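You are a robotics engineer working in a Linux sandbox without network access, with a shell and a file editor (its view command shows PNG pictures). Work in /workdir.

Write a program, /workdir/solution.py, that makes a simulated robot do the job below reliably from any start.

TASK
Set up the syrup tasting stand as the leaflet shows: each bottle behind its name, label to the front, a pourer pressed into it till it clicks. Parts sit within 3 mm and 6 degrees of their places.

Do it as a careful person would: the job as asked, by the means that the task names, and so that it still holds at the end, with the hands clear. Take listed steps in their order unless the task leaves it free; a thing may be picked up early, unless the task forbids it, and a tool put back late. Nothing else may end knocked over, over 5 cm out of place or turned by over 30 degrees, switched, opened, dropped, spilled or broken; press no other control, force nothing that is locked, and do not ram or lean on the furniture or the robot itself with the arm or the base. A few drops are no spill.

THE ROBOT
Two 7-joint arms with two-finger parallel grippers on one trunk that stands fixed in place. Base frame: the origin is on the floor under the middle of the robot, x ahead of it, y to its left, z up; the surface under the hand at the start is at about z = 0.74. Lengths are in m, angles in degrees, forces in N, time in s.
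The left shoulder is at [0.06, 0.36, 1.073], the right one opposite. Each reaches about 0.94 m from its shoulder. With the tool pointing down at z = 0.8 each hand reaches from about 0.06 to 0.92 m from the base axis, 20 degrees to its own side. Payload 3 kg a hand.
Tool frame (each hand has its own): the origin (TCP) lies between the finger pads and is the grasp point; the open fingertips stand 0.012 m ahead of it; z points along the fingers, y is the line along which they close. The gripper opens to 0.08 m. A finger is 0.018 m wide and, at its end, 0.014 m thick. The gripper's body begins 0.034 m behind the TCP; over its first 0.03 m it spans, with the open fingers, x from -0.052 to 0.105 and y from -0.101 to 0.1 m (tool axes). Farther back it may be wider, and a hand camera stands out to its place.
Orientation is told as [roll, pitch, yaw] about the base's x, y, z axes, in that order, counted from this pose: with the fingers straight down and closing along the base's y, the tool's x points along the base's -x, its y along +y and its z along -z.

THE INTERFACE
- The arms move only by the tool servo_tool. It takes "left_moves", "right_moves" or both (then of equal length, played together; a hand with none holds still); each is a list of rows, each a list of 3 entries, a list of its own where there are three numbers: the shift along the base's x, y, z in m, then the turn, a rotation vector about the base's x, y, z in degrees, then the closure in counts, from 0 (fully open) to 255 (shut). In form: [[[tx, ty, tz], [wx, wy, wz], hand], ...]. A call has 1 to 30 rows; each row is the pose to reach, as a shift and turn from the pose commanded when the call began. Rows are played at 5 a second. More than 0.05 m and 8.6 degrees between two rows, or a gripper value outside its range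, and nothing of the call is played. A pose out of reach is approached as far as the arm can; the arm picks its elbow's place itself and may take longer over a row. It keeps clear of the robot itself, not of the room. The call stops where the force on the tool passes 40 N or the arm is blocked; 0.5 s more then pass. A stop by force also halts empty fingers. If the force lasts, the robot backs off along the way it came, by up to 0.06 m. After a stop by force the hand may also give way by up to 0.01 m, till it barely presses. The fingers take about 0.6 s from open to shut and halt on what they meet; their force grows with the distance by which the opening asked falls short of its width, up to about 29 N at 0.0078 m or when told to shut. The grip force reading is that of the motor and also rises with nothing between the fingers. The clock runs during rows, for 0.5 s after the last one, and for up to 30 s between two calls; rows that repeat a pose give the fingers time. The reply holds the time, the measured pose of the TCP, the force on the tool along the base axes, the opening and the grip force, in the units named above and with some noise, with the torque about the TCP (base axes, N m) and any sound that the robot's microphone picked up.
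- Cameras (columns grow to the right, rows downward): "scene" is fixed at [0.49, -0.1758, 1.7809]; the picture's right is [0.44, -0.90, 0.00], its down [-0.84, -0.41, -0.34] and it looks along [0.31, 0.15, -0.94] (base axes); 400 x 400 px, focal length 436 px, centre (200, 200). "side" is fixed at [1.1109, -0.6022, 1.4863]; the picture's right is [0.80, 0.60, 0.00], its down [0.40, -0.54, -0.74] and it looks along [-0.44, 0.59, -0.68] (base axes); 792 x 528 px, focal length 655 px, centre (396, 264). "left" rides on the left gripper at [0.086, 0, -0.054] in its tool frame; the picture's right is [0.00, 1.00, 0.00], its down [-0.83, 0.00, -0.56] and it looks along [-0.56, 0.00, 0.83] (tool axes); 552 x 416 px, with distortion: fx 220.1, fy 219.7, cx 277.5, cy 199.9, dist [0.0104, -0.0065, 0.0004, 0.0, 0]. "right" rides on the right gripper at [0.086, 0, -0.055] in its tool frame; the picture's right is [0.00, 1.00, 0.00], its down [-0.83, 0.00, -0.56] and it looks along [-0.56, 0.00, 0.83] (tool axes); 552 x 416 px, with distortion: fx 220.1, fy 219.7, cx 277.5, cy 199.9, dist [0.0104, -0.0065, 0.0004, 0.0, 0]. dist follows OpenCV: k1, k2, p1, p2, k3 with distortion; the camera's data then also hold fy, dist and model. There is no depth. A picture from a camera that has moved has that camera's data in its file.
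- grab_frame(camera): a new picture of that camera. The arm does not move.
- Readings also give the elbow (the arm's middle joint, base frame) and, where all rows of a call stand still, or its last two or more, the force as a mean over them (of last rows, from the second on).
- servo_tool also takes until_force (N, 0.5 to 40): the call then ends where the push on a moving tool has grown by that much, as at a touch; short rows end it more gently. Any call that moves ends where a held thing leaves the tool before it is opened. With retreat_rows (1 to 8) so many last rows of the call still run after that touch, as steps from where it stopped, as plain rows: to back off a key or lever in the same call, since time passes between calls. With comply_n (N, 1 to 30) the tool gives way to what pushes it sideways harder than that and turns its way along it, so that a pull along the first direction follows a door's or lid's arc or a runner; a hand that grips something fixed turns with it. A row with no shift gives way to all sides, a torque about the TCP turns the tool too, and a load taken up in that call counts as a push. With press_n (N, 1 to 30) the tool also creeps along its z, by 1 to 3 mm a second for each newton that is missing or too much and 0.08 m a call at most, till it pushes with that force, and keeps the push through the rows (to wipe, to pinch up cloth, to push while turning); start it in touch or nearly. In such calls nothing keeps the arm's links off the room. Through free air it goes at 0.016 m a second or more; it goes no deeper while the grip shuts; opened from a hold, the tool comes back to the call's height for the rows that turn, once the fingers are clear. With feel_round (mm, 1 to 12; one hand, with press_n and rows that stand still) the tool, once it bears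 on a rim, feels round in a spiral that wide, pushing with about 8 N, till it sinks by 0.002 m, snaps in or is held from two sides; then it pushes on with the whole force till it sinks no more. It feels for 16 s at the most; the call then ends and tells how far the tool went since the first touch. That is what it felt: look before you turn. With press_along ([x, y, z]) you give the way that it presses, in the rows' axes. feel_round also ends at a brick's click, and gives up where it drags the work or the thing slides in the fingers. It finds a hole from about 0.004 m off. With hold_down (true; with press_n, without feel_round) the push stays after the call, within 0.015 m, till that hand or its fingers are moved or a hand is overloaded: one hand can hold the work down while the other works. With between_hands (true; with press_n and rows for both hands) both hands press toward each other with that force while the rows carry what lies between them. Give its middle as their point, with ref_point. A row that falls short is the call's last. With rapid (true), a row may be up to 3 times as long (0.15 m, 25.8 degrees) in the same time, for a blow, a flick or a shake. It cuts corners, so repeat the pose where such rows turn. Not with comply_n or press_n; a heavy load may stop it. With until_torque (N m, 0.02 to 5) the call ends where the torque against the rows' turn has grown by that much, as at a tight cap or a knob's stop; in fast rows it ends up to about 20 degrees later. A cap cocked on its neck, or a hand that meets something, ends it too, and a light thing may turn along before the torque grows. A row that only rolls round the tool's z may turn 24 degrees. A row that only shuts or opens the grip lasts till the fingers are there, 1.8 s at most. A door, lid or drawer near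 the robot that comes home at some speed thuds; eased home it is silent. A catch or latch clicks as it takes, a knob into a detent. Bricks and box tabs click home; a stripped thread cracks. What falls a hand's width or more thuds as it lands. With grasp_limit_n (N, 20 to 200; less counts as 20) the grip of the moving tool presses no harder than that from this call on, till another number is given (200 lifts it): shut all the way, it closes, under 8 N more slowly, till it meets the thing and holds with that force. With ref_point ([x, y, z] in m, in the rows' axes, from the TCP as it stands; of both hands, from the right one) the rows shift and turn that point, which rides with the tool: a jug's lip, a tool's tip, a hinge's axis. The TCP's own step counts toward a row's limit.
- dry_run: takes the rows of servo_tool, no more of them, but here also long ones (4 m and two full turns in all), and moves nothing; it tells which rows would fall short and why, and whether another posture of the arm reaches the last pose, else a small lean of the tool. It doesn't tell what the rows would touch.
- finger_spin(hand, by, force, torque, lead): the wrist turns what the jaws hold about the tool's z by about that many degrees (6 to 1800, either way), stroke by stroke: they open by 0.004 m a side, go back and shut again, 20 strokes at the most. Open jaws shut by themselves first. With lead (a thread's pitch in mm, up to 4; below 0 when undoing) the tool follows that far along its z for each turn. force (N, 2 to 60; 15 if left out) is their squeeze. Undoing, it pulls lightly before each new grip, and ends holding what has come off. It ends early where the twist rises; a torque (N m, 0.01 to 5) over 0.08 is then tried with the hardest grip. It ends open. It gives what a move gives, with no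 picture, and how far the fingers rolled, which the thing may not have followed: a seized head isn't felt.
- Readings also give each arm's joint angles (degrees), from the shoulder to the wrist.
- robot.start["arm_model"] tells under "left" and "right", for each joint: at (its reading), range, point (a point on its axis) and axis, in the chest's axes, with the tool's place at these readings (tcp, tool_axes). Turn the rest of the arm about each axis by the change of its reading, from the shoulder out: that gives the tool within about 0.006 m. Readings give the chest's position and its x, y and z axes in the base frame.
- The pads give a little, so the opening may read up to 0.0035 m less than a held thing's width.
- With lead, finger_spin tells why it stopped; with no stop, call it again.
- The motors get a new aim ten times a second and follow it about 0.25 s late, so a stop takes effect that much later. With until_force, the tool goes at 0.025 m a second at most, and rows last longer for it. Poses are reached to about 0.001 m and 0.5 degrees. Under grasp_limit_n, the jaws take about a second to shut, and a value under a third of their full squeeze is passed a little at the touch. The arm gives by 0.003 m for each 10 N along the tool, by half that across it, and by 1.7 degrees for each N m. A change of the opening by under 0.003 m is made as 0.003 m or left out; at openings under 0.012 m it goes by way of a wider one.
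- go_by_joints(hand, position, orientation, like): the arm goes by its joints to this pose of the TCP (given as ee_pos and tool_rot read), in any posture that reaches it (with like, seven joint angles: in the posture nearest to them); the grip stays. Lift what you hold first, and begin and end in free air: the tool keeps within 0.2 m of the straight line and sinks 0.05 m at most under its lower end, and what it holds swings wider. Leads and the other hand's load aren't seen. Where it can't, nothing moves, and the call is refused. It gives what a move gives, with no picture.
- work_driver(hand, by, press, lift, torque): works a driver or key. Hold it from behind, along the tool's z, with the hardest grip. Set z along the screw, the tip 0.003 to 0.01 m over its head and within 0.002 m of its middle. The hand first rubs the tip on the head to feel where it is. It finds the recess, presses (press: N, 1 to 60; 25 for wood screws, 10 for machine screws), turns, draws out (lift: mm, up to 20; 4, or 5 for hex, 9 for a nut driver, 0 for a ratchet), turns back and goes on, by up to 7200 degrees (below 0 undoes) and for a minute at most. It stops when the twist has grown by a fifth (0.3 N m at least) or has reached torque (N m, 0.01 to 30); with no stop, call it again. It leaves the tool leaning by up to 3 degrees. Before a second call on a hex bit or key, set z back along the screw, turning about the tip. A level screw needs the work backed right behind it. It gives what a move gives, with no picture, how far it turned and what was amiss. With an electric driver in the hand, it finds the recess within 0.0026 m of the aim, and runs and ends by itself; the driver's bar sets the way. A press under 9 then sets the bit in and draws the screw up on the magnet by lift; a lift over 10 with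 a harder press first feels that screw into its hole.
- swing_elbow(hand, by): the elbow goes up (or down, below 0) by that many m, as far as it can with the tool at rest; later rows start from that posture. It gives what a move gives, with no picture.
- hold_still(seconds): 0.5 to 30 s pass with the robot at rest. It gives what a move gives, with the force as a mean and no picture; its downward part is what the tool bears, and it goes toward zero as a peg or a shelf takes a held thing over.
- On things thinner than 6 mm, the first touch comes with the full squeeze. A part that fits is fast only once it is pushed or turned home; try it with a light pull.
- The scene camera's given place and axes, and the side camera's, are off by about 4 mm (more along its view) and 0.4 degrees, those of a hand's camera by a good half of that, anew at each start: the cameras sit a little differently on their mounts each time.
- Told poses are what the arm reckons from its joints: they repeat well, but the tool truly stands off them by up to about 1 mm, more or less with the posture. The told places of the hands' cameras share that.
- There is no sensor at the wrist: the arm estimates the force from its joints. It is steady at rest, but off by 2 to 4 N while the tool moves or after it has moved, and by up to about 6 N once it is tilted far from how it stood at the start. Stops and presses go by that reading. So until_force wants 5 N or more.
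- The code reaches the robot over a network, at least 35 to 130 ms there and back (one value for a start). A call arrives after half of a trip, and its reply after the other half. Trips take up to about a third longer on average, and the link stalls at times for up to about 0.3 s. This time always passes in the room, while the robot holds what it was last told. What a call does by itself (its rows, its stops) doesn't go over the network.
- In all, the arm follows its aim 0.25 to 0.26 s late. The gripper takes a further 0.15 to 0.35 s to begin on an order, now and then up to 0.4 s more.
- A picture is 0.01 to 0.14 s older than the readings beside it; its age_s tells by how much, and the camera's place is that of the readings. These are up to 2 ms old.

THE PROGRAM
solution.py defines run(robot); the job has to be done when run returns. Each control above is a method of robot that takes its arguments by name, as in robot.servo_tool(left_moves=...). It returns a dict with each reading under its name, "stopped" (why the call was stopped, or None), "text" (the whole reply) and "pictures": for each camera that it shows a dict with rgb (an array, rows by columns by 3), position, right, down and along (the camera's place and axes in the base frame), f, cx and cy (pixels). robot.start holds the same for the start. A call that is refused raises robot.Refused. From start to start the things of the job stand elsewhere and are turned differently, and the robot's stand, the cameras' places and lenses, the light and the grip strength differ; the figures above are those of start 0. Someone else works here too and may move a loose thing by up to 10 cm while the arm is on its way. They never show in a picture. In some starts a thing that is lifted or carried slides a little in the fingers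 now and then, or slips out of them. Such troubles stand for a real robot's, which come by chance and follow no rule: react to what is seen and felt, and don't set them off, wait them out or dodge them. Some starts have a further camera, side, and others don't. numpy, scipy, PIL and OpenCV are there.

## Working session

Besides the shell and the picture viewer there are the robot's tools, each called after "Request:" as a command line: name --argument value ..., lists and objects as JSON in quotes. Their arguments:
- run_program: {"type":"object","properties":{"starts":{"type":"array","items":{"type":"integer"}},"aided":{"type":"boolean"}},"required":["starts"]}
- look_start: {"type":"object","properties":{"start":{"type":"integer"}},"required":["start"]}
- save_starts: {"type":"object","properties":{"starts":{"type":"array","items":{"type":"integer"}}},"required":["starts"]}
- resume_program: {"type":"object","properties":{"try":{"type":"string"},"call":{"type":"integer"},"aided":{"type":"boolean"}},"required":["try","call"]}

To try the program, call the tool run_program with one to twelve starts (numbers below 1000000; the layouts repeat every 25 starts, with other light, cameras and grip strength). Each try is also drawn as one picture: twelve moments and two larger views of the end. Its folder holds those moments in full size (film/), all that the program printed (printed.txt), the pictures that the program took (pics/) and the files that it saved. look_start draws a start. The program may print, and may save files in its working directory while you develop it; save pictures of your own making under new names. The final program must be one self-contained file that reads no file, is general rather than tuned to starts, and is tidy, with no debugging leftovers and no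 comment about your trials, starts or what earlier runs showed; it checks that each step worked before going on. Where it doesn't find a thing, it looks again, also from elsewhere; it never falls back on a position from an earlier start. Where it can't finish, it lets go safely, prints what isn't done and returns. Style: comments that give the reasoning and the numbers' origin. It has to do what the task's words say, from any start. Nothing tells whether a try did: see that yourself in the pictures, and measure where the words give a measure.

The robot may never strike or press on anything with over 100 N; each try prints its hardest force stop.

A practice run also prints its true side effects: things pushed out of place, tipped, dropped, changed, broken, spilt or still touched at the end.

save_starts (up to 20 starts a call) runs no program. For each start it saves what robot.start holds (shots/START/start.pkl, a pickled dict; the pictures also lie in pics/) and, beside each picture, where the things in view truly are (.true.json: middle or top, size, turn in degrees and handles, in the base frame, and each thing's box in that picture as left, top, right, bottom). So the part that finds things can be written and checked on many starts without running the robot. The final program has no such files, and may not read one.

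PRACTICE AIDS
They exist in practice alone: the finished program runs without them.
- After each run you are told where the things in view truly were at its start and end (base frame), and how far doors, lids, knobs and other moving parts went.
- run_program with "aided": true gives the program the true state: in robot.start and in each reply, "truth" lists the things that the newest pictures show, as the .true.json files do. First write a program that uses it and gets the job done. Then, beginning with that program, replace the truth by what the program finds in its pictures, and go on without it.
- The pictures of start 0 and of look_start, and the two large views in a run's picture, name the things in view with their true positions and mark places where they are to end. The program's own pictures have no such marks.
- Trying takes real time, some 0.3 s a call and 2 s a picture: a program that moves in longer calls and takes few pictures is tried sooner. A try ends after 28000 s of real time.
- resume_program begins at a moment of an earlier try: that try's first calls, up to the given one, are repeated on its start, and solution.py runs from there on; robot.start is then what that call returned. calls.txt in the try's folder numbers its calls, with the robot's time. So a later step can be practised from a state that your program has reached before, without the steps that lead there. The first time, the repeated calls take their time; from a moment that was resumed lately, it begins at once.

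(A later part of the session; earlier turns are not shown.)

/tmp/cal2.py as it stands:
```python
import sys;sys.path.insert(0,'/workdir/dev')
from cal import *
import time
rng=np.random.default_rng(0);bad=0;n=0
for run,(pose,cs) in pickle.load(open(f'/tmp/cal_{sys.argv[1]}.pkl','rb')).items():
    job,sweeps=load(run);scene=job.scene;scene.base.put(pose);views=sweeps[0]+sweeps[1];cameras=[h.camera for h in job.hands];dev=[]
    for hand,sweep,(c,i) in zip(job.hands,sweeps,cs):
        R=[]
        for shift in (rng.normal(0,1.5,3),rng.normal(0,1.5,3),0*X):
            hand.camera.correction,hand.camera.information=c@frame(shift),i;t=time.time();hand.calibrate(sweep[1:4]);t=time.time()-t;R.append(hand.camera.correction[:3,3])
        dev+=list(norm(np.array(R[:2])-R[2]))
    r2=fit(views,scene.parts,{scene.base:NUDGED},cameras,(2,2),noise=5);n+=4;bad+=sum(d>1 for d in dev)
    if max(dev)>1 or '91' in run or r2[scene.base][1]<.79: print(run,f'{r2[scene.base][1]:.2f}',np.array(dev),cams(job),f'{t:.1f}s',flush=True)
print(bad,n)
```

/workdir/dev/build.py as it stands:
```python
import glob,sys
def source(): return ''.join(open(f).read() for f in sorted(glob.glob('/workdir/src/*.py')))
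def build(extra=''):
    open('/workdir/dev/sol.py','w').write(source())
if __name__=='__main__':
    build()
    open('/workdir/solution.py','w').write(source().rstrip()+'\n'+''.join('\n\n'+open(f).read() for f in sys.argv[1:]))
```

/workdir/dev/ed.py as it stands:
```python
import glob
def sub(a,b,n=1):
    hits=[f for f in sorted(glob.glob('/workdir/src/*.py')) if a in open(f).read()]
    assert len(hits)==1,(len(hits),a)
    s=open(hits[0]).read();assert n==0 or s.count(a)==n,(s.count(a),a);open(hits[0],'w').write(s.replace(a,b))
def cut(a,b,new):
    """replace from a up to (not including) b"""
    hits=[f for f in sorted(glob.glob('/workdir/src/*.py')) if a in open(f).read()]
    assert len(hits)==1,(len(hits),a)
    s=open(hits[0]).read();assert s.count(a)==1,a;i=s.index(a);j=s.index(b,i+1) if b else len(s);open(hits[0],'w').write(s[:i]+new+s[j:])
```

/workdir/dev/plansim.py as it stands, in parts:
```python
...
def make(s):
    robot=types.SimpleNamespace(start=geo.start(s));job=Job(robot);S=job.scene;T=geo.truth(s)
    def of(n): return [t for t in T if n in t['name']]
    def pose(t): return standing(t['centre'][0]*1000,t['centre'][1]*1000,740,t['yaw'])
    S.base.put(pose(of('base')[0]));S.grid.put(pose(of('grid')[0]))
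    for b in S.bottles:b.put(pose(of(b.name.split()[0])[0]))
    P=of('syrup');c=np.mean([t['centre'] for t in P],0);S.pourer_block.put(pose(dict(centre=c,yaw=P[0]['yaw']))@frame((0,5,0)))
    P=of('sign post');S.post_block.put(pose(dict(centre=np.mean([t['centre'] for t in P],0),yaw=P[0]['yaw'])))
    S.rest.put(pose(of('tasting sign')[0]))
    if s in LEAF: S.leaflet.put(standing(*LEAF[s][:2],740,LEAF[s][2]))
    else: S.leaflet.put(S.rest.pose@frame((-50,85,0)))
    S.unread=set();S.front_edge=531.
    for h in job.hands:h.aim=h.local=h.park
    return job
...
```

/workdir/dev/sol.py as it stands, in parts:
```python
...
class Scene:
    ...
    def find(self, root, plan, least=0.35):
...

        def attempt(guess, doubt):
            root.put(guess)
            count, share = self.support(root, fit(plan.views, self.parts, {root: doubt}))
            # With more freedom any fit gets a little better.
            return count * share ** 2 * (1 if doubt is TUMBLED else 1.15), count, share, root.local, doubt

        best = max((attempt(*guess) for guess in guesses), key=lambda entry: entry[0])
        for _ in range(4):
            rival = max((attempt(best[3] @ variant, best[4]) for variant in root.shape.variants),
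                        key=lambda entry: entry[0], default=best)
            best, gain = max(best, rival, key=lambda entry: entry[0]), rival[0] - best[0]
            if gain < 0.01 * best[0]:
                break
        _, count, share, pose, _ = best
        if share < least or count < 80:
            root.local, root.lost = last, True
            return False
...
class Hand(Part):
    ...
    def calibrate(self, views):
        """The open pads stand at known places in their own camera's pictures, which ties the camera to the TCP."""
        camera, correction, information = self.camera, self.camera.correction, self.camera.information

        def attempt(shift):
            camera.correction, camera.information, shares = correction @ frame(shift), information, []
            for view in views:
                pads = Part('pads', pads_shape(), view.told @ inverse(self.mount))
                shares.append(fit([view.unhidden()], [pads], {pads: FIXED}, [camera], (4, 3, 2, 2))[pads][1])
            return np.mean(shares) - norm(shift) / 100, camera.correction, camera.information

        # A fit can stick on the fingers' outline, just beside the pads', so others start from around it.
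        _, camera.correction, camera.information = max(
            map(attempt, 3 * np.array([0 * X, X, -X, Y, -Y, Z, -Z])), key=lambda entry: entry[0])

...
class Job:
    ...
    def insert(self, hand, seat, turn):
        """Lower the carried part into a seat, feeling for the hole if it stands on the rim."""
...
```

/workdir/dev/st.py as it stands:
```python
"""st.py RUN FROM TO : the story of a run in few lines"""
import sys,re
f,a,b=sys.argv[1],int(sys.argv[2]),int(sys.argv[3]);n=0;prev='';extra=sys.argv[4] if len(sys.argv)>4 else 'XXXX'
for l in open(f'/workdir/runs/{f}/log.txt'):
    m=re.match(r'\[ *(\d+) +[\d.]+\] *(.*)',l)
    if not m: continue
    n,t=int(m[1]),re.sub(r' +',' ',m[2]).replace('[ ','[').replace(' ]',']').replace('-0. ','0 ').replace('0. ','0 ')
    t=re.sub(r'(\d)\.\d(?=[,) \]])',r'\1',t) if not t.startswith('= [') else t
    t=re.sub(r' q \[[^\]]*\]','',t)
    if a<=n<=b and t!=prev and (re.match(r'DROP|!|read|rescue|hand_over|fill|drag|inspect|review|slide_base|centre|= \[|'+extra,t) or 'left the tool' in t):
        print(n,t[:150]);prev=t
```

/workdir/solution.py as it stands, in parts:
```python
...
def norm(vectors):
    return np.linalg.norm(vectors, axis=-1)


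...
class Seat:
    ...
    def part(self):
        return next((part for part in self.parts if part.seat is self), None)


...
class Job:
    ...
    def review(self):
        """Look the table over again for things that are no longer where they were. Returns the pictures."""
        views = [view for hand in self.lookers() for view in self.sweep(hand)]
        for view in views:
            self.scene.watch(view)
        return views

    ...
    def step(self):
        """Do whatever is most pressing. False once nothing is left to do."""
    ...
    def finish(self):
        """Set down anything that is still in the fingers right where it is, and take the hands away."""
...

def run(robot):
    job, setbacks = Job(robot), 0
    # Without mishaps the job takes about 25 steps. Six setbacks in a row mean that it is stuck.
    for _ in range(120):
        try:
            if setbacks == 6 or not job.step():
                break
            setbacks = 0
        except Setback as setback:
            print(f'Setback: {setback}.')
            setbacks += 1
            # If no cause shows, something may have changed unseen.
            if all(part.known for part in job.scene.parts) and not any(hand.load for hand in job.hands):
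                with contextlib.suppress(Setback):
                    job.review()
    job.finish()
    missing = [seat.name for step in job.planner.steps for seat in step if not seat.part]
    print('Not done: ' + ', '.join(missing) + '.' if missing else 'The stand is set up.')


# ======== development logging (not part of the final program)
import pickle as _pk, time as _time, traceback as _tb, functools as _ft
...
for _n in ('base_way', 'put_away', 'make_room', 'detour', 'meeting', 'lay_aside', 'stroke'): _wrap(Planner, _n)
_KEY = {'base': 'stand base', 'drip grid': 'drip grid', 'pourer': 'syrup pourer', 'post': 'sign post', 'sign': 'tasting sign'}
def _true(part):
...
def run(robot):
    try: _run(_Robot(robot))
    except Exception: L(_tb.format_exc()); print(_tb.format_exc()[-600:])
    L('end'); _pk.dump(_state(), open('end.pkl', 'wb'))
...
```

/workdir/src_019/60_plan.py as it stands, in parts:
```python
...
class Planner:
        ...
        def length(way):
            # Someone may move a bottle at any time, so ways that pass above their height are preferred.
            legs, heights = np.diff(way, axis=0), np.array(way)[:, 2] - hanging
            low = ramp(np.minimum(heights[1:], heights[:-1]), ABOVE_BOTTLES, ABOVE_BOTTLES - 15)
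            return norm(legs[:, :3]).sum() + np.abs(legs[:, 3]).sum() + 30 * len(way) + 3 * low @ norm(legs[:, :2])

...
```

```bash
cd /workdir; f=runs/023_start96/log.txt; python3 dev/st.py 023_start96 24 150 | head -12; awk '/fill right drip|fill left drip/{p=1} /slide_base/{p=0} p' $f | sed 's/ q \[[^]]*\]//' | grep -E "look #|fit [234]v|drip grid d|!|until_force|press_n" | grep -vE "fit [3-9]v #[0-9]+: drip" | cut -c1-150 | sed 's/   */ /g' | head -70
```

```text
26 = [0 1. 0 0.] 0.0s
26 read mint bottle .
26 = [-1.8 0 -1. 1.] 0.0s
26 read grape bottle .
26 = [-1.9 -1. -1. 0.5] 0.0s
26 read caramel bottle .
26 = [-3. 0 0 2.6] 0.0s
26 fill right drip grid G(-30,0,21 y180 l10)w29 turn 0 cost 1.0
44 inspect
56 ! the drip grid does not sit as it should
64 rescue drip grid
64 fill right drip grid G(-30,0,22 y0 l20)w29 turn 0 cost 1.9
[ 30 80.9] look #12 right (594.2,114.6,866.7 y90.6 l9.9) open 80.1
 drip grid d[0.5 0.9 0. ][-0. 0. 0.2] n570 s0.79 E 
[ 30 80.9] fit 1v #12: drip grid d[0.5 0.8 0. ][-0. 0. 0.2] n570 s0.79 E
[ 30 80.9] fit 1v #12: drip grid d[0.5 0.9 0. ][-0. 0. 0.2] n570 s0.79 E
[ 30 80.9] fit 1v #12: drip grid d[2.5 0.9 0. ][-0. 0. 0.3] n544 s0.79 E
[ 30 80.9] fit 1v #12: drip grid d[-1.5 0.8 0. ][-0. 0. 0.1] n596 s0.74 E
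[ 30 80.9] fit 1v #12: drip grid d[ 0.5 -2.2 0. ][-0. 0. -0.] n570 s0.70 E
[ 30 80.9] fit 1v #12: drip grid d[0.5 3.8 0. ][ 0. 0. -0.] n570 s0.70 E
[ 30 80.9] fit 1v #12: drip grid d[0.5 0.8 0. ][-0. 0. 0.2] n570 s0.79 E
[ 32 83.3] look #13 right (595.0,114.5,789.7 y90.6 l9.9) open 80.1
 drip grid d[2.2 3.1 0. ][ 0. 0. -0.4] n506 s0.55 E 
[ 32 83.3] fit 1v #13: drip grid d[2.2 3.1 0. ][-0. 0. -0.4] n506 s0.56 E
[ 32 83.3] fit 1v #13: drip grid d[2.2 3.1 0. ][ 0. 0. -0.4] n506 s0.55 E
[ 32 83.3] fit 1v #13: drip grid d[4.2 3. 0. ][ 0. 0. -0.4] n480 s0.58 E
[ 32 83.3] fit 1v #13: drip grid d[0.2 3.2 0. ][ 0. -0. -0.4] n532 s0.53 E
[ 32 83.3] fit 1v #13: drip grid d[ 2.2 -4.6 0. ][-0. 0. 0.2] n506 s0.63 E
[ 32 83.3] fit 1v #13: drip grid d[2.2 1.5 0. ][0. 0. 0.6] n506 s0.26 E
[ 32 83.3] fit 1v #13: drip grid d[2.2 3.1 0. ][-0. 0. -0.4] n506 s0.56 E
[ 34 86.8] > servo r 3r {'until_force': 7.0} [598.9 113.3 790.5] [-0.1 9.8 90. ] F [-0.7 0.9 0.5] w42.0 
[ 35 89.0] > servo r 8r {'until_force': 7.0} [598.7 113.4 762.2] [-0.1 9.9 90. ] F [-0.5 -0.7 0.4] w42.0 
[ 40 96.8] look #14 right (808.6,-82.5,811.2 y165.8 l9.9) open 29.3
[ 41 99.9] > servo r 6r {'until_force': 7.0} [809.2 -82.6 791.8] [ 0. 9.8 166.2] F [-0.8 1.5 0.2] w29.3 
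[ 42 102.3] > servo r 11r {'until_force': 7.0} [809.3 -82.4 783.2] [ -0.1 10.2 166.1] F [-1.9 1. 2.3] w29.3 stopped in row 9 (right hand)
[ 47 110.6] look #15 right (835.4,-118.1,891.5 y80.2 l20.4) open 80.1
 drip grid d[-0.3 1.8 0.1][-0. 0. -0.2] n534 s0.48 E
 drip grid d[ 0.6 -1.4 1.7][-0.5 -2. 0.4] n540 s0.76 E
[ 51 122.3] look #16 left (740.7,-101.1,942.2 y19.7 l20.0) open 80.1
 drip grid d[0.1 1. 0. ][-0. -0. 0.4] n524 s0.52 E
[ 51 122.3] fit 2v #16: 
 drip grid d[-0.3 -0.6 1.3][-0.5 -2. -0.3] n1071 s0.76 E
[ 54 132.6] look #17 right (783.5,-169.9,1072.1 y59.9 l20.0) open 80.1
 drip grid d[0.3 1.3 0. ][-0. -0. 0.5] n534 s0.69 E
[ 54 132.6] fit 3v #17: 
 drip grid d[-0.2 -0.8 1.4][-0.6 -2. -0.2] n1611 s0.77 E
[ 56 137.1] look #18 right (787.3,-391.1,1001.2 y80.1 l19.7) open 80.1
 drip grid d[-1.2 1.4 0. ][-0. -0. -0.1] n376 s0.87 E
[ 56 137.1] fit 4v #18: 
 drip grid d[ 1.1 -1. 1.4][-0.6 -2. 0.3] n1992 s0.80 E
[ 56 137.1] ! the drip grid does not sit as it should
[ 59 147.0] look #19 left (807.6,85.8,1008.8 y-79.9 l20.0) open 80.1
[ 61 151.1] look #20 left (660.3,-89.8,1008.1 y0.0 l20.0) open 80.1
[ 64 160.2] look #21 right (808.0,-265.5,1007.1 y80.0 l20.2) open 80.1
[ 64 160.2] fit 3v #21:
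[ 64 160.2] fit 3v #21:
[ 67 182.6] look #22 right (847.6,-92.5,867.5 y-13.7 l21.5) open 80.1
 drip grid d[ 1. -0.7 -0. ][-0. -0. -0.1] n574 s0.97 E
[ 67 182.6] fit 1v #22: drip grid d[ 1. -0.7 -0. ][-0. -0. -0.1] n574 s0.97 E
[ 67 182.6] fit 1v #22: drip grid d[ 1. -0.7 -0. ][-0. -0. -0.1] n574 s0.97 E
[ 67 182.6] fit 1v #22: drip grid d[ 3.3 -0.7 -0.1][-0. -0. -0.1] n608 s0.96 E
[ 67 182.6] fit 1v #22: drip grid d[-1.3 -0.6 0.1][-0. -0. -0.1] n548 s0.97 E
[ 67 182.6] fit 1v #22: drip grid d[ 1.2 -0.4 -0. ][-0.1 -0. -2.1] n580 s0.51 E
[ 67 182.6] fit 1v #22: drip grid d[ 1. 0.5 -0. ][0. 0. 1.] n576 s0.57 E
[ 67 182.6] fit 1v #22: drip grid d[ 1. -0.7 -0. ][-0. -0. -0.1] n574 s0.97 E
[ 69 184.9] look #23 right (848.3,-93.4,816.9 y-14.2 l22.2) open 80.1
 drip grid d[-0. -0.1 0. ][0. 0. 0.] n518 s0.92 E
[ 69 184.9] fit 1v #23: drip grid d[-0. -0.1 0. ][0. 0. 0.] n518 s0.92 E
[ 69 184.9] fit 1v #23: drip grid d[-0. -0.1 0. ][0. 0. 0.] n518 s0.92 E
[ 69 184.9] fit 1v #23: drip grid d[ 2.5 -0.1 -0.1][0. 0. 0.] n510 s0.94 E
[ 69 184.9] fit 1v #23: drip grid d[-2.4 -0. 0.1][0. 0. 0.] n502 s0.92 E
[ 69 184.9] fit 1v #23: drip grid d[ 0.1 -1.1 0. ][-0. -0. -1.2] n518 s0.50 E
[ 69 184.9] fit 1v #23: drip grid d[-0.1 2.1 -0. ][0. 0. 0.7] n510 s0.61 E
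[ 69 184.9] fit 1v #23: drip grid d[-0. -0.1 0. ][0. 0. 0.] n518 s0.92 E
[ 71 188.2] > servo r 3r {'until_force': 7.0} [848.7 -93.4 817.1] [ 1.6 -21.9 -14.2] F [-0.5 2.4 1.2] w42.0 
[ 72 190.6] > servo r 9r {'until_force': 7.0} [848.2 -92.6 785. ] [ 1.6 -21.9 -14.2] F [-1.4 1.6 0.3] w42.0 
[ 76 195.5] look #24 right (809.2,-83.4,810.2 y-14.0 l19.8) open 29.3
[ 77 198.3] > servo r 6r {'until_force': 7.0} [809.4 -84.6 792.2] [ -0.1 -20.1 -13.4] F [-1.6 1.9 0.9] w29.3 
[ 78 200.4] > servo r 11r {'until_force': 7.0} [810.3 -83.9 788.1] [ -0.1 -20. -13.4] F [-1.1 2.3 0.4] w29.3 stopped in row 8 (right hand)
[ 79 217.8] > servo r 10r {'press_n': 12, 'press_along': [0, 0, -1], 'feel_round': 3} [807.2 -87. 782.8] [ 0.1 -20.8 -14.2] F [3. 4.2 6.8]
[ 86 228.2] look #25 right (834.1,-122.0,889.9 y79.7 l19.8) open 80.1
 drip grid d[-4.6 -1.7 0.1][-0. -0. -0.5] n534 s0.58 E
```

```bash
cd /workdir; python3 dev/rv.py /tmp/z.png 2 1.2 023_start96 12 13 14 15
```

```text
(no output)
```

View /tmp/z.png

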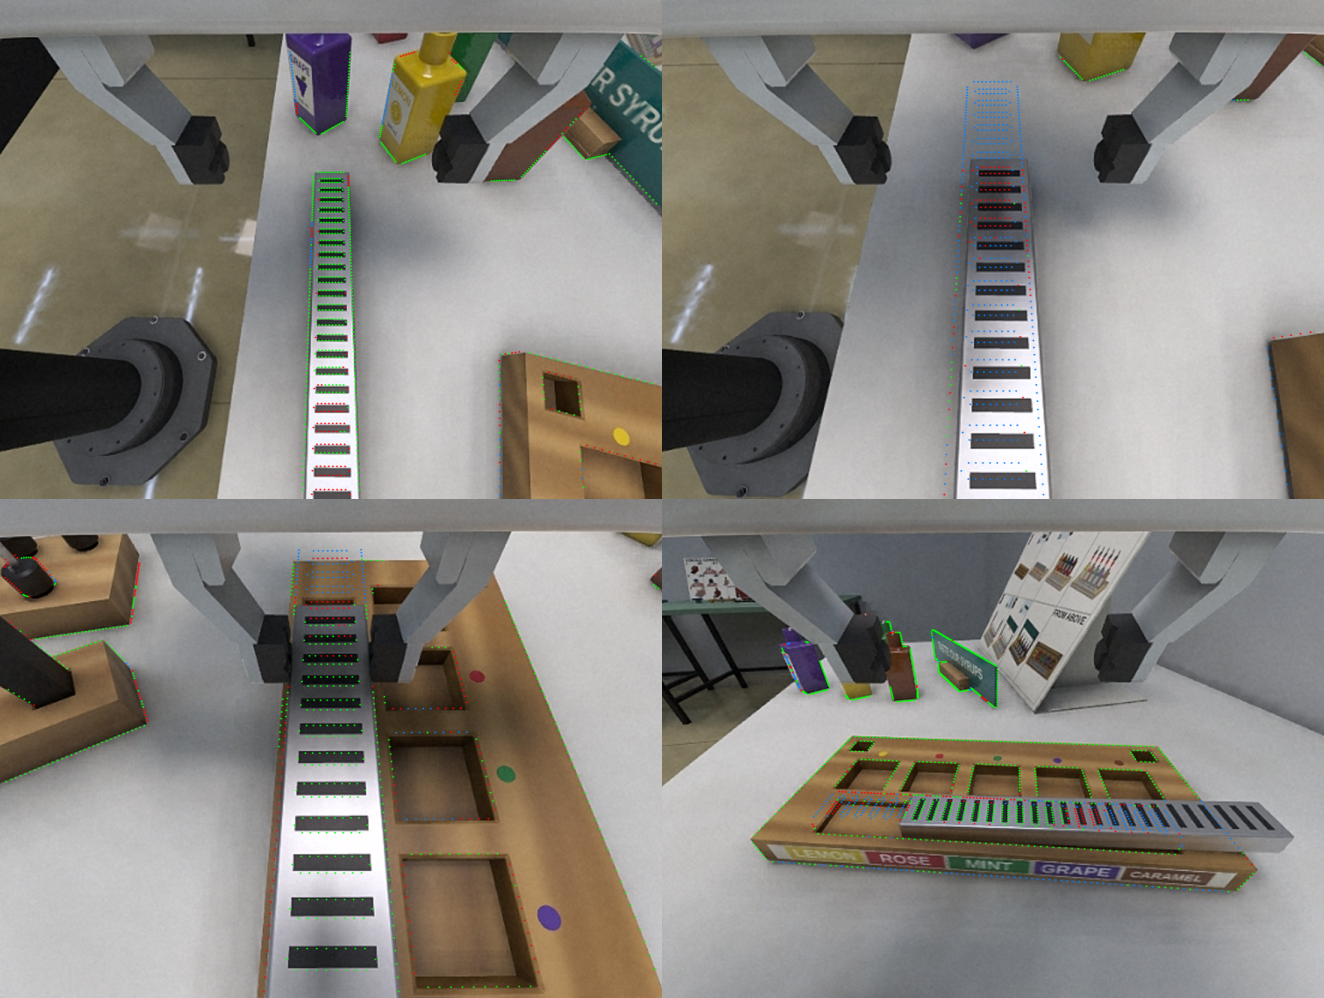

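```bash
cd /workdir; python3 dev/rv.py /tmp/z.png 2 1.1 023_start96 21 23 24 25; f=runs/023_start96/log.txt; awk '/^\[  64 /,/^\[  6[5-7] /' $f | grep -A1 -E "fit 3v" | grep -v "^--" | sed 's/   */ /g' | cut -c1-110 | grep -E "drip|=" | tail -32;  awk '/^\[  76 /,/^\[  86 /' $f | sed 's/ q \[[^]]*\]//; s/   */ /g' | grep -E "jaws|servo|TEXT" | cut -c1-260
```

```text
[ 64 160.2] fit 3v #21: drip grid d[0.4 0.9 2.4][-14.2 -1.5 0.6] n1334 s0.57 E
[ 64 160.2] fit 3v #21: drip grid d[-0. 0. 0.][0.1 0. 0. ] n1576 s0.80 E
[ 64 160.2] fit 3v #21: drip grid d[ 0. 0. -0.][ 0. -0. -0.] n1601 s0.85 E
[ 64 160.2] fit 3v #21: drip grid d[ 0.3 -4.4 -3.7][-0.9 -0.3 -2.1] n628 s0.60 E
[ 64 160.2] fit 3v #21: drip grid d[-0.3 -4.8 0.3][-8. 0.2 0.1] n1227 s0.55 E
[ 64 160.2] fit 3v #21: drip grid d[0.2 1.9 2. ][-0.3 -0.9 1.5] n1291 s0.54 E
[ 64 160.2] fit 3v #21: drip grid d[ 0.1 5.2 -1.6][-6.6 -0.1 -0.2] n1038 s0.44 E
[ 64 160.2] fit 3v #21: drip grid d[-0.4 3.7 5.7][12.8 -0.3 -3.6] n859 s0.56 E
[ 64 160.2] fit 3v #21: drip grid d[0. 9.1 2.8][34.4 -0. -0. ] n1597 s0.82 E
[ 64 160.2] fit 3v #21: drip grid d[-0. -9.1 2.8][-34.3 0. 0. ] n1597 s0.82 E
[ 64 160.2] fit 3v #21: drip grid d[0.1 2.2 3.4][-11.4 -0.2 -0.2] n1391 s0.55 E
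[ 64 160.2] fit 3v #21: drip grid d[-0. -0. 0.][-0. 0. 0.] n1597 s0.82 E
[ 64 160.2] fit 3v #21: drip grid d[ 0. -0. 0.][-0.2 -0. -0.1] n1613 s0.88 E
[ 64 160.2] fit 3v #21: drip grid d[ 0.1 -5.4 -3.5][-0.5 -0.1 -1.4] n662 s0.58 E
[ 64 160.2] fit 3v #21: drip grid d[-0.3 -4.8 0.3][-7.9 0.1 0. ] n1223 s0.55 E
[ 64 160.2] fit 3v #21: drip grid d[0.1 2.4 2.3][-0.4 -0.8 1.3] n1319 s0.55 E
[ 64 160.2] fit 3v #21: drip grid d[ 0. 5.4 -1.7][-5.7 -0.2 -0.5] n1074 s0.45 E
[ 64 160.2] fit 3v #21: drip grid d[-0.4 3.4 5.6][12.9 -0.3 -3.6] n879 s0.56 E
[ 64 160.2] fit 3v #21: drip grid d[0. 9.1 2.8][34.4 -0. -0. ] n1601 s0.85 E
[ 64 160.2] fit 3v #21: drip grid d[-0. -9.1 2.8][-34.4 0. 0. ] n1600 s0.85 E
[ 64 160.2] fit 3v #21: drip grid d[0.1 2. 3.3][-11.7 -0.3 -0.1] n1399 s0.55 E
[ 64 160.2] fit 3v #21: drip grid d[-0. 0. 0.][0.2 0. 0.1] n1601 s0.85 E
[ 64 160.2] fit 3v #21: drip grid d[ 0. -0. -0.][-0.1 -0. -0. ] n1626 s0.91 E
[ 64 160.2] fit 3v #21: drip grid d[-0.8 -7. -1.8][5.2 0.3 0.2] n738 s0.64 E
[ 64 160.2] fit 3v #21: drip grid d[-0.6 -6.1 1.4][-9.9 -0.2 -0.3] n1331 s0.57 E
[ 64 160.2] fit 3v #21: drip grid d[0. 2.2 2.4][-0.7 -0.6 1.1] n1321 s0.56 E
[ 64 160.2] fit 3v #21: drip grid d[ 0. 5.2 -1.7][-5.6 -0.2 -0.6] n1080 s0.46 E
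[ 64 160.2] fit 3v #21: drip grid d[-0.3 2.9 5.6][13. -0.3 -3.6] n886 s0.56 E
[ 64 160.2] fit 3v #21: drip grid d[-0. 9.1 2.8][34.4 -0. -0. ] n1617 s0.88 E
[ 64 160.2] fit 3v #21: drip grid d[-0. -9.1 2.8][-34.4 0. 0. ] n1612 s0.88 E
[ 64 160.2] fit 3v #21: drip grid d[0.1 1.6 3.2][-13.1 -0.7 0.2] n1403 s0.59 E
[ 64 160.2] = True 16.9s
[ 76 195.5] fit 1v #24: jaws d[ 0. -0.1 -0.1][ 0. -0. 0.] n311 s0.77 E
[ 76 195.5] fit 1v #24: jaws d[ 0. -0.1 -0.1][ 0. -0.1 0.1] n311 s0.77 E
[ 76 195.5] fit 1v #24: jaws d[-0.3 -0.1 0.2][-0. 0. 0.6] n351 s0.27 E
[ 76 195.5] fit 1v #24: jaws d[ 0. -0.1 -1.7][0. 0.2 0. ] n397 s0.44 E
[ 76 195.5] fit 1v #24: jaws d[ 0.2 0. -2.5][-0. 0.9 0. ] n432 s0.22 E
[ 76 195.5] fit 1v #24: jaws d[-0.1 0. 0. ][ 0. -0.4 0.1] n494 s0.21 E
[ 77 198.3] > servo r 6r {'until_force': 7.0} [809.4 -84.6 792.2] [ -0.1 -20.1 -13.4] F [-1.6 1.9 0.9] w29.3 
[ 78 200.4] > servo r 11r {'until_force': 7.0} [810.3 -83.9 788.1] [ -0.1 -20. -13.4] F [-1.1 2.3 0.4] w29.3 stopped in row 8 (right hand): the force on the tool changed by as much as was asked; the commanded pose now lies on the row's line, as far along as th
[ 79 217.8] > servo r 10r {'press_n': 12, 'press_along': [0, 0, -1], 'feel_round': 3} [807.2 -87. 782.8] [ 0.1 -20.8 -14.2] F [3. 4.2 6.8] w29.3 
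[ 79 217.8] TEXT right joints allow a turn about the tool's z of: [90.0, -280.0] | the right tool went since the first touch: [-0.0031, -0.0034, -0.002]
[ 80 218.8] > servo r 2r [806. -86.7 782.7] [ 0. -20.6 -14.2] F [0.3 4.7 4.2] w29.3 
[ 81 219.8] > servo r 2r [805.8 -86.9 782.7] [ 0. -20.6 -14.3] F [0.4 4.9 2.8] w29.3 
[ 82 221.6] > servo r 1r [805.7 -86.9 782.6] [ 0. -20.6 -14.3] F [-1.5 1.3 0.6] w42.2 
[ 83 223.2] > servo r 5r [805.2 -89.1 808.8] [ -0.5 -20.3 -14.7] F [-0.5 1.4 0. ] w42.2 
[ 84 226.4] > servo r 11r [845. -69.2 919.2] [ -0.1 -20.1 52.6] F [ 1.2 2.6 -0.8] w80.1 
[ 85 228.2] > servo r 6r [ 834.7 -122. 890.1] [ -0.4 -19.8 79.7] F [ 1.3 2.5 -0.2] w80.1 
```

View /tmp/z.png

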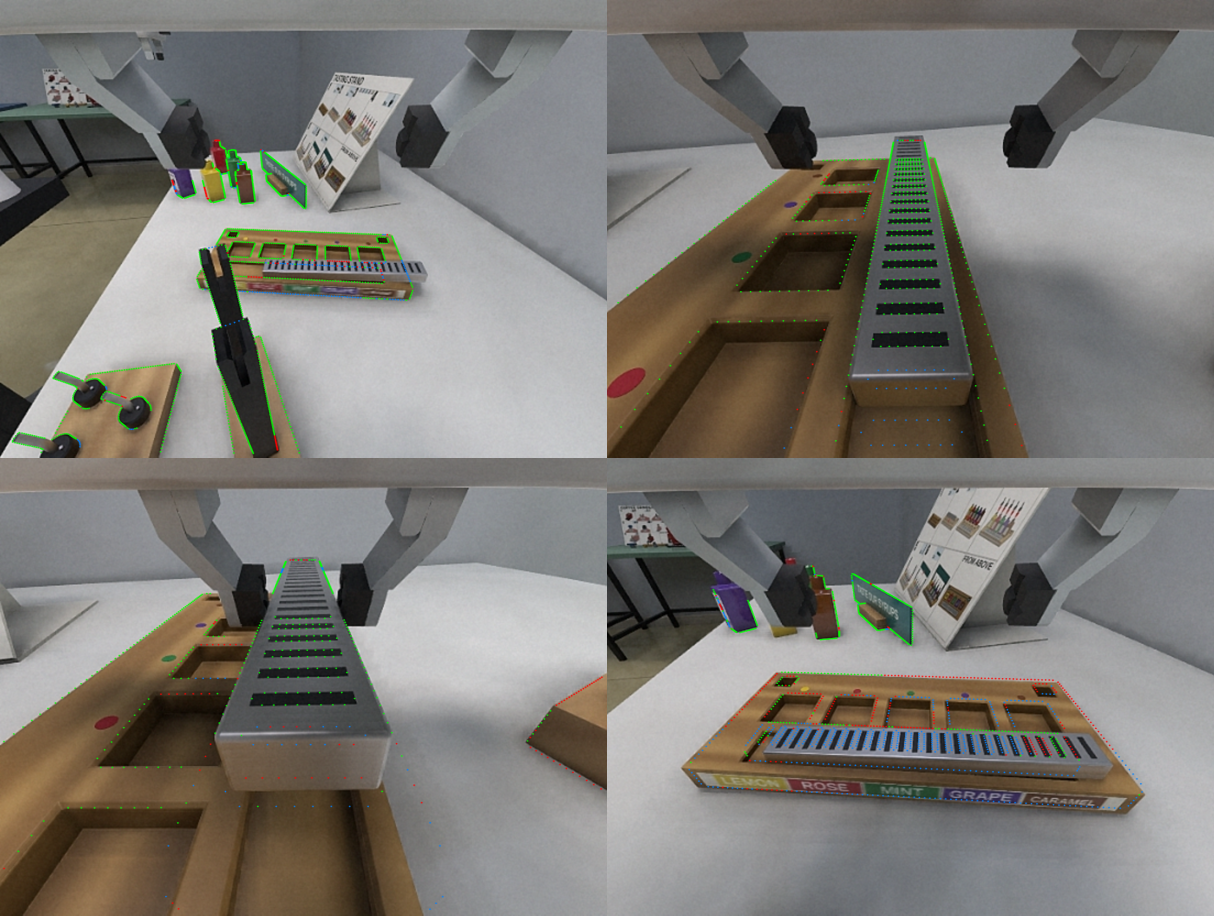

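```bash
cd /workdir; export OMP_NUM_THREADS=1 OPENBLAS_NUM_THREADS=1; for d in runs/019* runs/02*; do echo "$(grep -c 'set up' $d/printed.txt) $(grep -c Setback $d/printed.txt) $(grep -cE '^\[[ 0-9.]+\]  find_lost' $d/log.txt) ${d#runs/}"; done | sort -k1,1n -k2,2n | awk '$2>4 || $3>32{printf "%s | ", $0}'; cat > /tmp/e.py <<'E'
import sys;sys.path.insert(0,'/workdir/dev')
from ed import *
sub("map(attempt, 3 * np.array([0 * X, X, -X, Y, -Y, Z, -Z]))","map(attempt, itertools.product((-3, 0, 3), repeat=3))")
sub('''        for _ in range(4):
            rival =''','''        # The grid's slots repeat every 10, so it may take ten steps to follow a shift along its length.
        for _ in range(12):
            rival =''')
E
python3 /tmp/e.py; (python3 /tmp/cal2.py 0 > /tmp/c0.txt & sleep 2; python3 /tmp/cal2.py 1 > /tmp/c1.txt; wait); echo; sort /tmp/c0.txt /tmp/c1.txt
```

```text
0 6 0 020_start70 | 0 6 6 021_start81 | 0 7 10 019_start60 | 0 7 15 020_start66 | 0 7 16 019_start54 | 0 7 21 019_start59 | 0 7 24 019_start52 | 0 7 25 020_start67 | 0 8 14 019_start61 | 0 8 27 020_start64 | 0 9 28 020_start62 | 0 9 29 022_start37 | 0 10 23 019_start56 | 0 10 25 019_start55 | 0 10 25 021_start80 | 0 10 32 019_start57 | 0 11 26 021_start78 | 0 11 29 019_start50 | 0 12 34 020_start65 | 0 12 36 021_start84 | 0 17 43 020_start63 | 0 38 107 023_start91 | 1 4 39 021_start74 | 1 5 28 021_start85 | 1 5 30 021_start82 | 1 5 31 021_start83 | 1 6 31 019_start58 | 1 6 31 020_start71 | 1 8 36 021_start75 | 1 8 38 019_start53 | 1 9 37 020_start68 | 1 9 58 020_start73 | 1 10 39 021_start76 | 
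0 120
0 120
020_start67 0.78 [0.77 0.35 0.27 0.67] [ 1.87  0.25 -6.01][-0.03 -0.29  0.01] [ 0.44 -1.65  1.24][-0.06  0.04  0.16] 0.7s
021_start85 0.77 [0.28 0.54 0.2  0.34] [-2.25  0.57  0.  ][-0.01  0.06  0.08] [-0.05  0.14  4.51][-0.16  0.05 -0.07] 0.8s
023_start91 0.85 [0.41 0.16 0.81 0.37] [1.55 0.06 2.02][0.23 0.15 0.01] [ 2.4  -0.8  -3.83][-0.06 -0.06 -0.07] 0.7s
023_start93 0.79 [0.34 0.14 0.53 0.11] [-1.39 -0.91 -0.15][ 0.01 -0.13  0.23] [-1.57 -0.88 -3.66][ 0.07 -0.09  0.02] 0.8s
```

```bash
cd /workdir; export OMP_NUM_THREADS=1 OPENBLAS_NUM_THREADS=1; cat > /tmp/e.py <<'E'
import sys;sys.path.insert(0,'/workdir/dev')
from ed import *
cut('def run(robot):',None,'''def run(robot):
    job, setbacks, in_a_row = Job(robot), 0, 0
    # Without mishaps the job takes about 25 steps, and a mishap adds about three. After six setbacks in
    # a row or twenty in all, more handling is likelier to do harm than good.
    for _ in range(90):
        try:
            if in_a_row == 6 or setbacks == 20 or not job.step():
                break
            in_a_row = 0
        except Setback as setback:
            print(f'Setback: {setback}.')
            setbacks, in_a_row = setbacks + 1, in_a_row + 1
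            # If no cause shows, something may have changed unseen.
            if all(part.known for part in job.scene.parts) and not any(hand.load for hand in job.hands):
                with contextlib.suppress(Setback):
                    job.review()
    job.finish()
    missing = [seat.name for step in job.planner.steps for seat in step if not seat.part]
    missing += ['the last inspection'] * job.unchecked
    print('Not done: ' + ', '.join(missing) + '.' if missing else 'The stand is set up.')
''')
E
python3 /tmp/e.py; python3 dev/build.py; awk 'length>120{print FILENAME": "FNR": "length}' solution.py; python3 -m py_compile solution.py && timeout 200 python3 dev/plansim.py 16 | cut -c1-250; tail -3 solution.py; rm -rf src_024; cp -r src src_024
cat > dev/verify.py <<'E'
"""verify.py < 'truly, at the end' lines : places of the parts in the base's frame"""
import sys,re,numpy as np
for l in sys.stdin:
    T=[(n.strip(),1000*np.array(eval(p)),float(y)) for n,p,y in re.findall(r'([a-z ]+) middle (\[.*?\]), turned (\S+)',l)]
    if not T: continue
    _,c,b=[t for t in T if 'stand base' in t[0]][0];a=np.radians(b);R=np.array([[np.cos(a),np.sin(a),0],[-np.sin(a),np.cos(a),0],[0,0,1]]);w=[]
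    for n,p,y in T:
        p=R@(p-(*c[:2],740));y=(y-b+180)%360-180;half=abs((y+90)%180-90)
        if 'taster' in n: w.append((n,p-(56*(['lemon','rose','mint','grape','caramel'].index(n.split()[0])-2),6,62),abs(y)))
        elif n=='syrup pourer': w.append((n,p-(56*round(p[0]/56),6,127),abs(y)))
        elif n=='sign post': w.append((n,p-(140*np.sign(p[0]),50,94),half))
        elif n=='drip grid': w.append((n,p-(0,-43.5,28),half))
        elif n=='tasting sign': w.append((n,p-(0,50,182),half))
    far=max(w,key=lambda e:np.linalg.norm(e[1]));t=max(w,key=lambda e:e[2])
    print(l[:8].split(':')[0],len(w),f'worst {np.linalg.norm(far[1]):.1f} mm ({far[0]}), {t[2]:.0f} deg ({t[0]})')
E
grep -rl "truly" runs/023_start86 --include=*.txt
```

```text
16 24s driR0.4 PARK-carL1.0^167 BASE(838,-192,2)[r15:0.1] graL0.8 minL0.0 rosL0.0 lemL0.0 PARK-carL0.9 carR0.0 pouR0.2 pouR0.1 pouR0.2^166 pouR0.0 pouR0.0 posR0.4 posR0.0 sigL1.5 (670,-84,-88) ['174r51', '105r91', '37r41']
    missing = [seat.name for step in job.planner.steps for seat in step if not seat.part]
    missing += ['the last inspection'] * job.unchecked
    print('Not done: ' + ', '.join(missing) + '.' if missing else 'The stand is set up.')
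```

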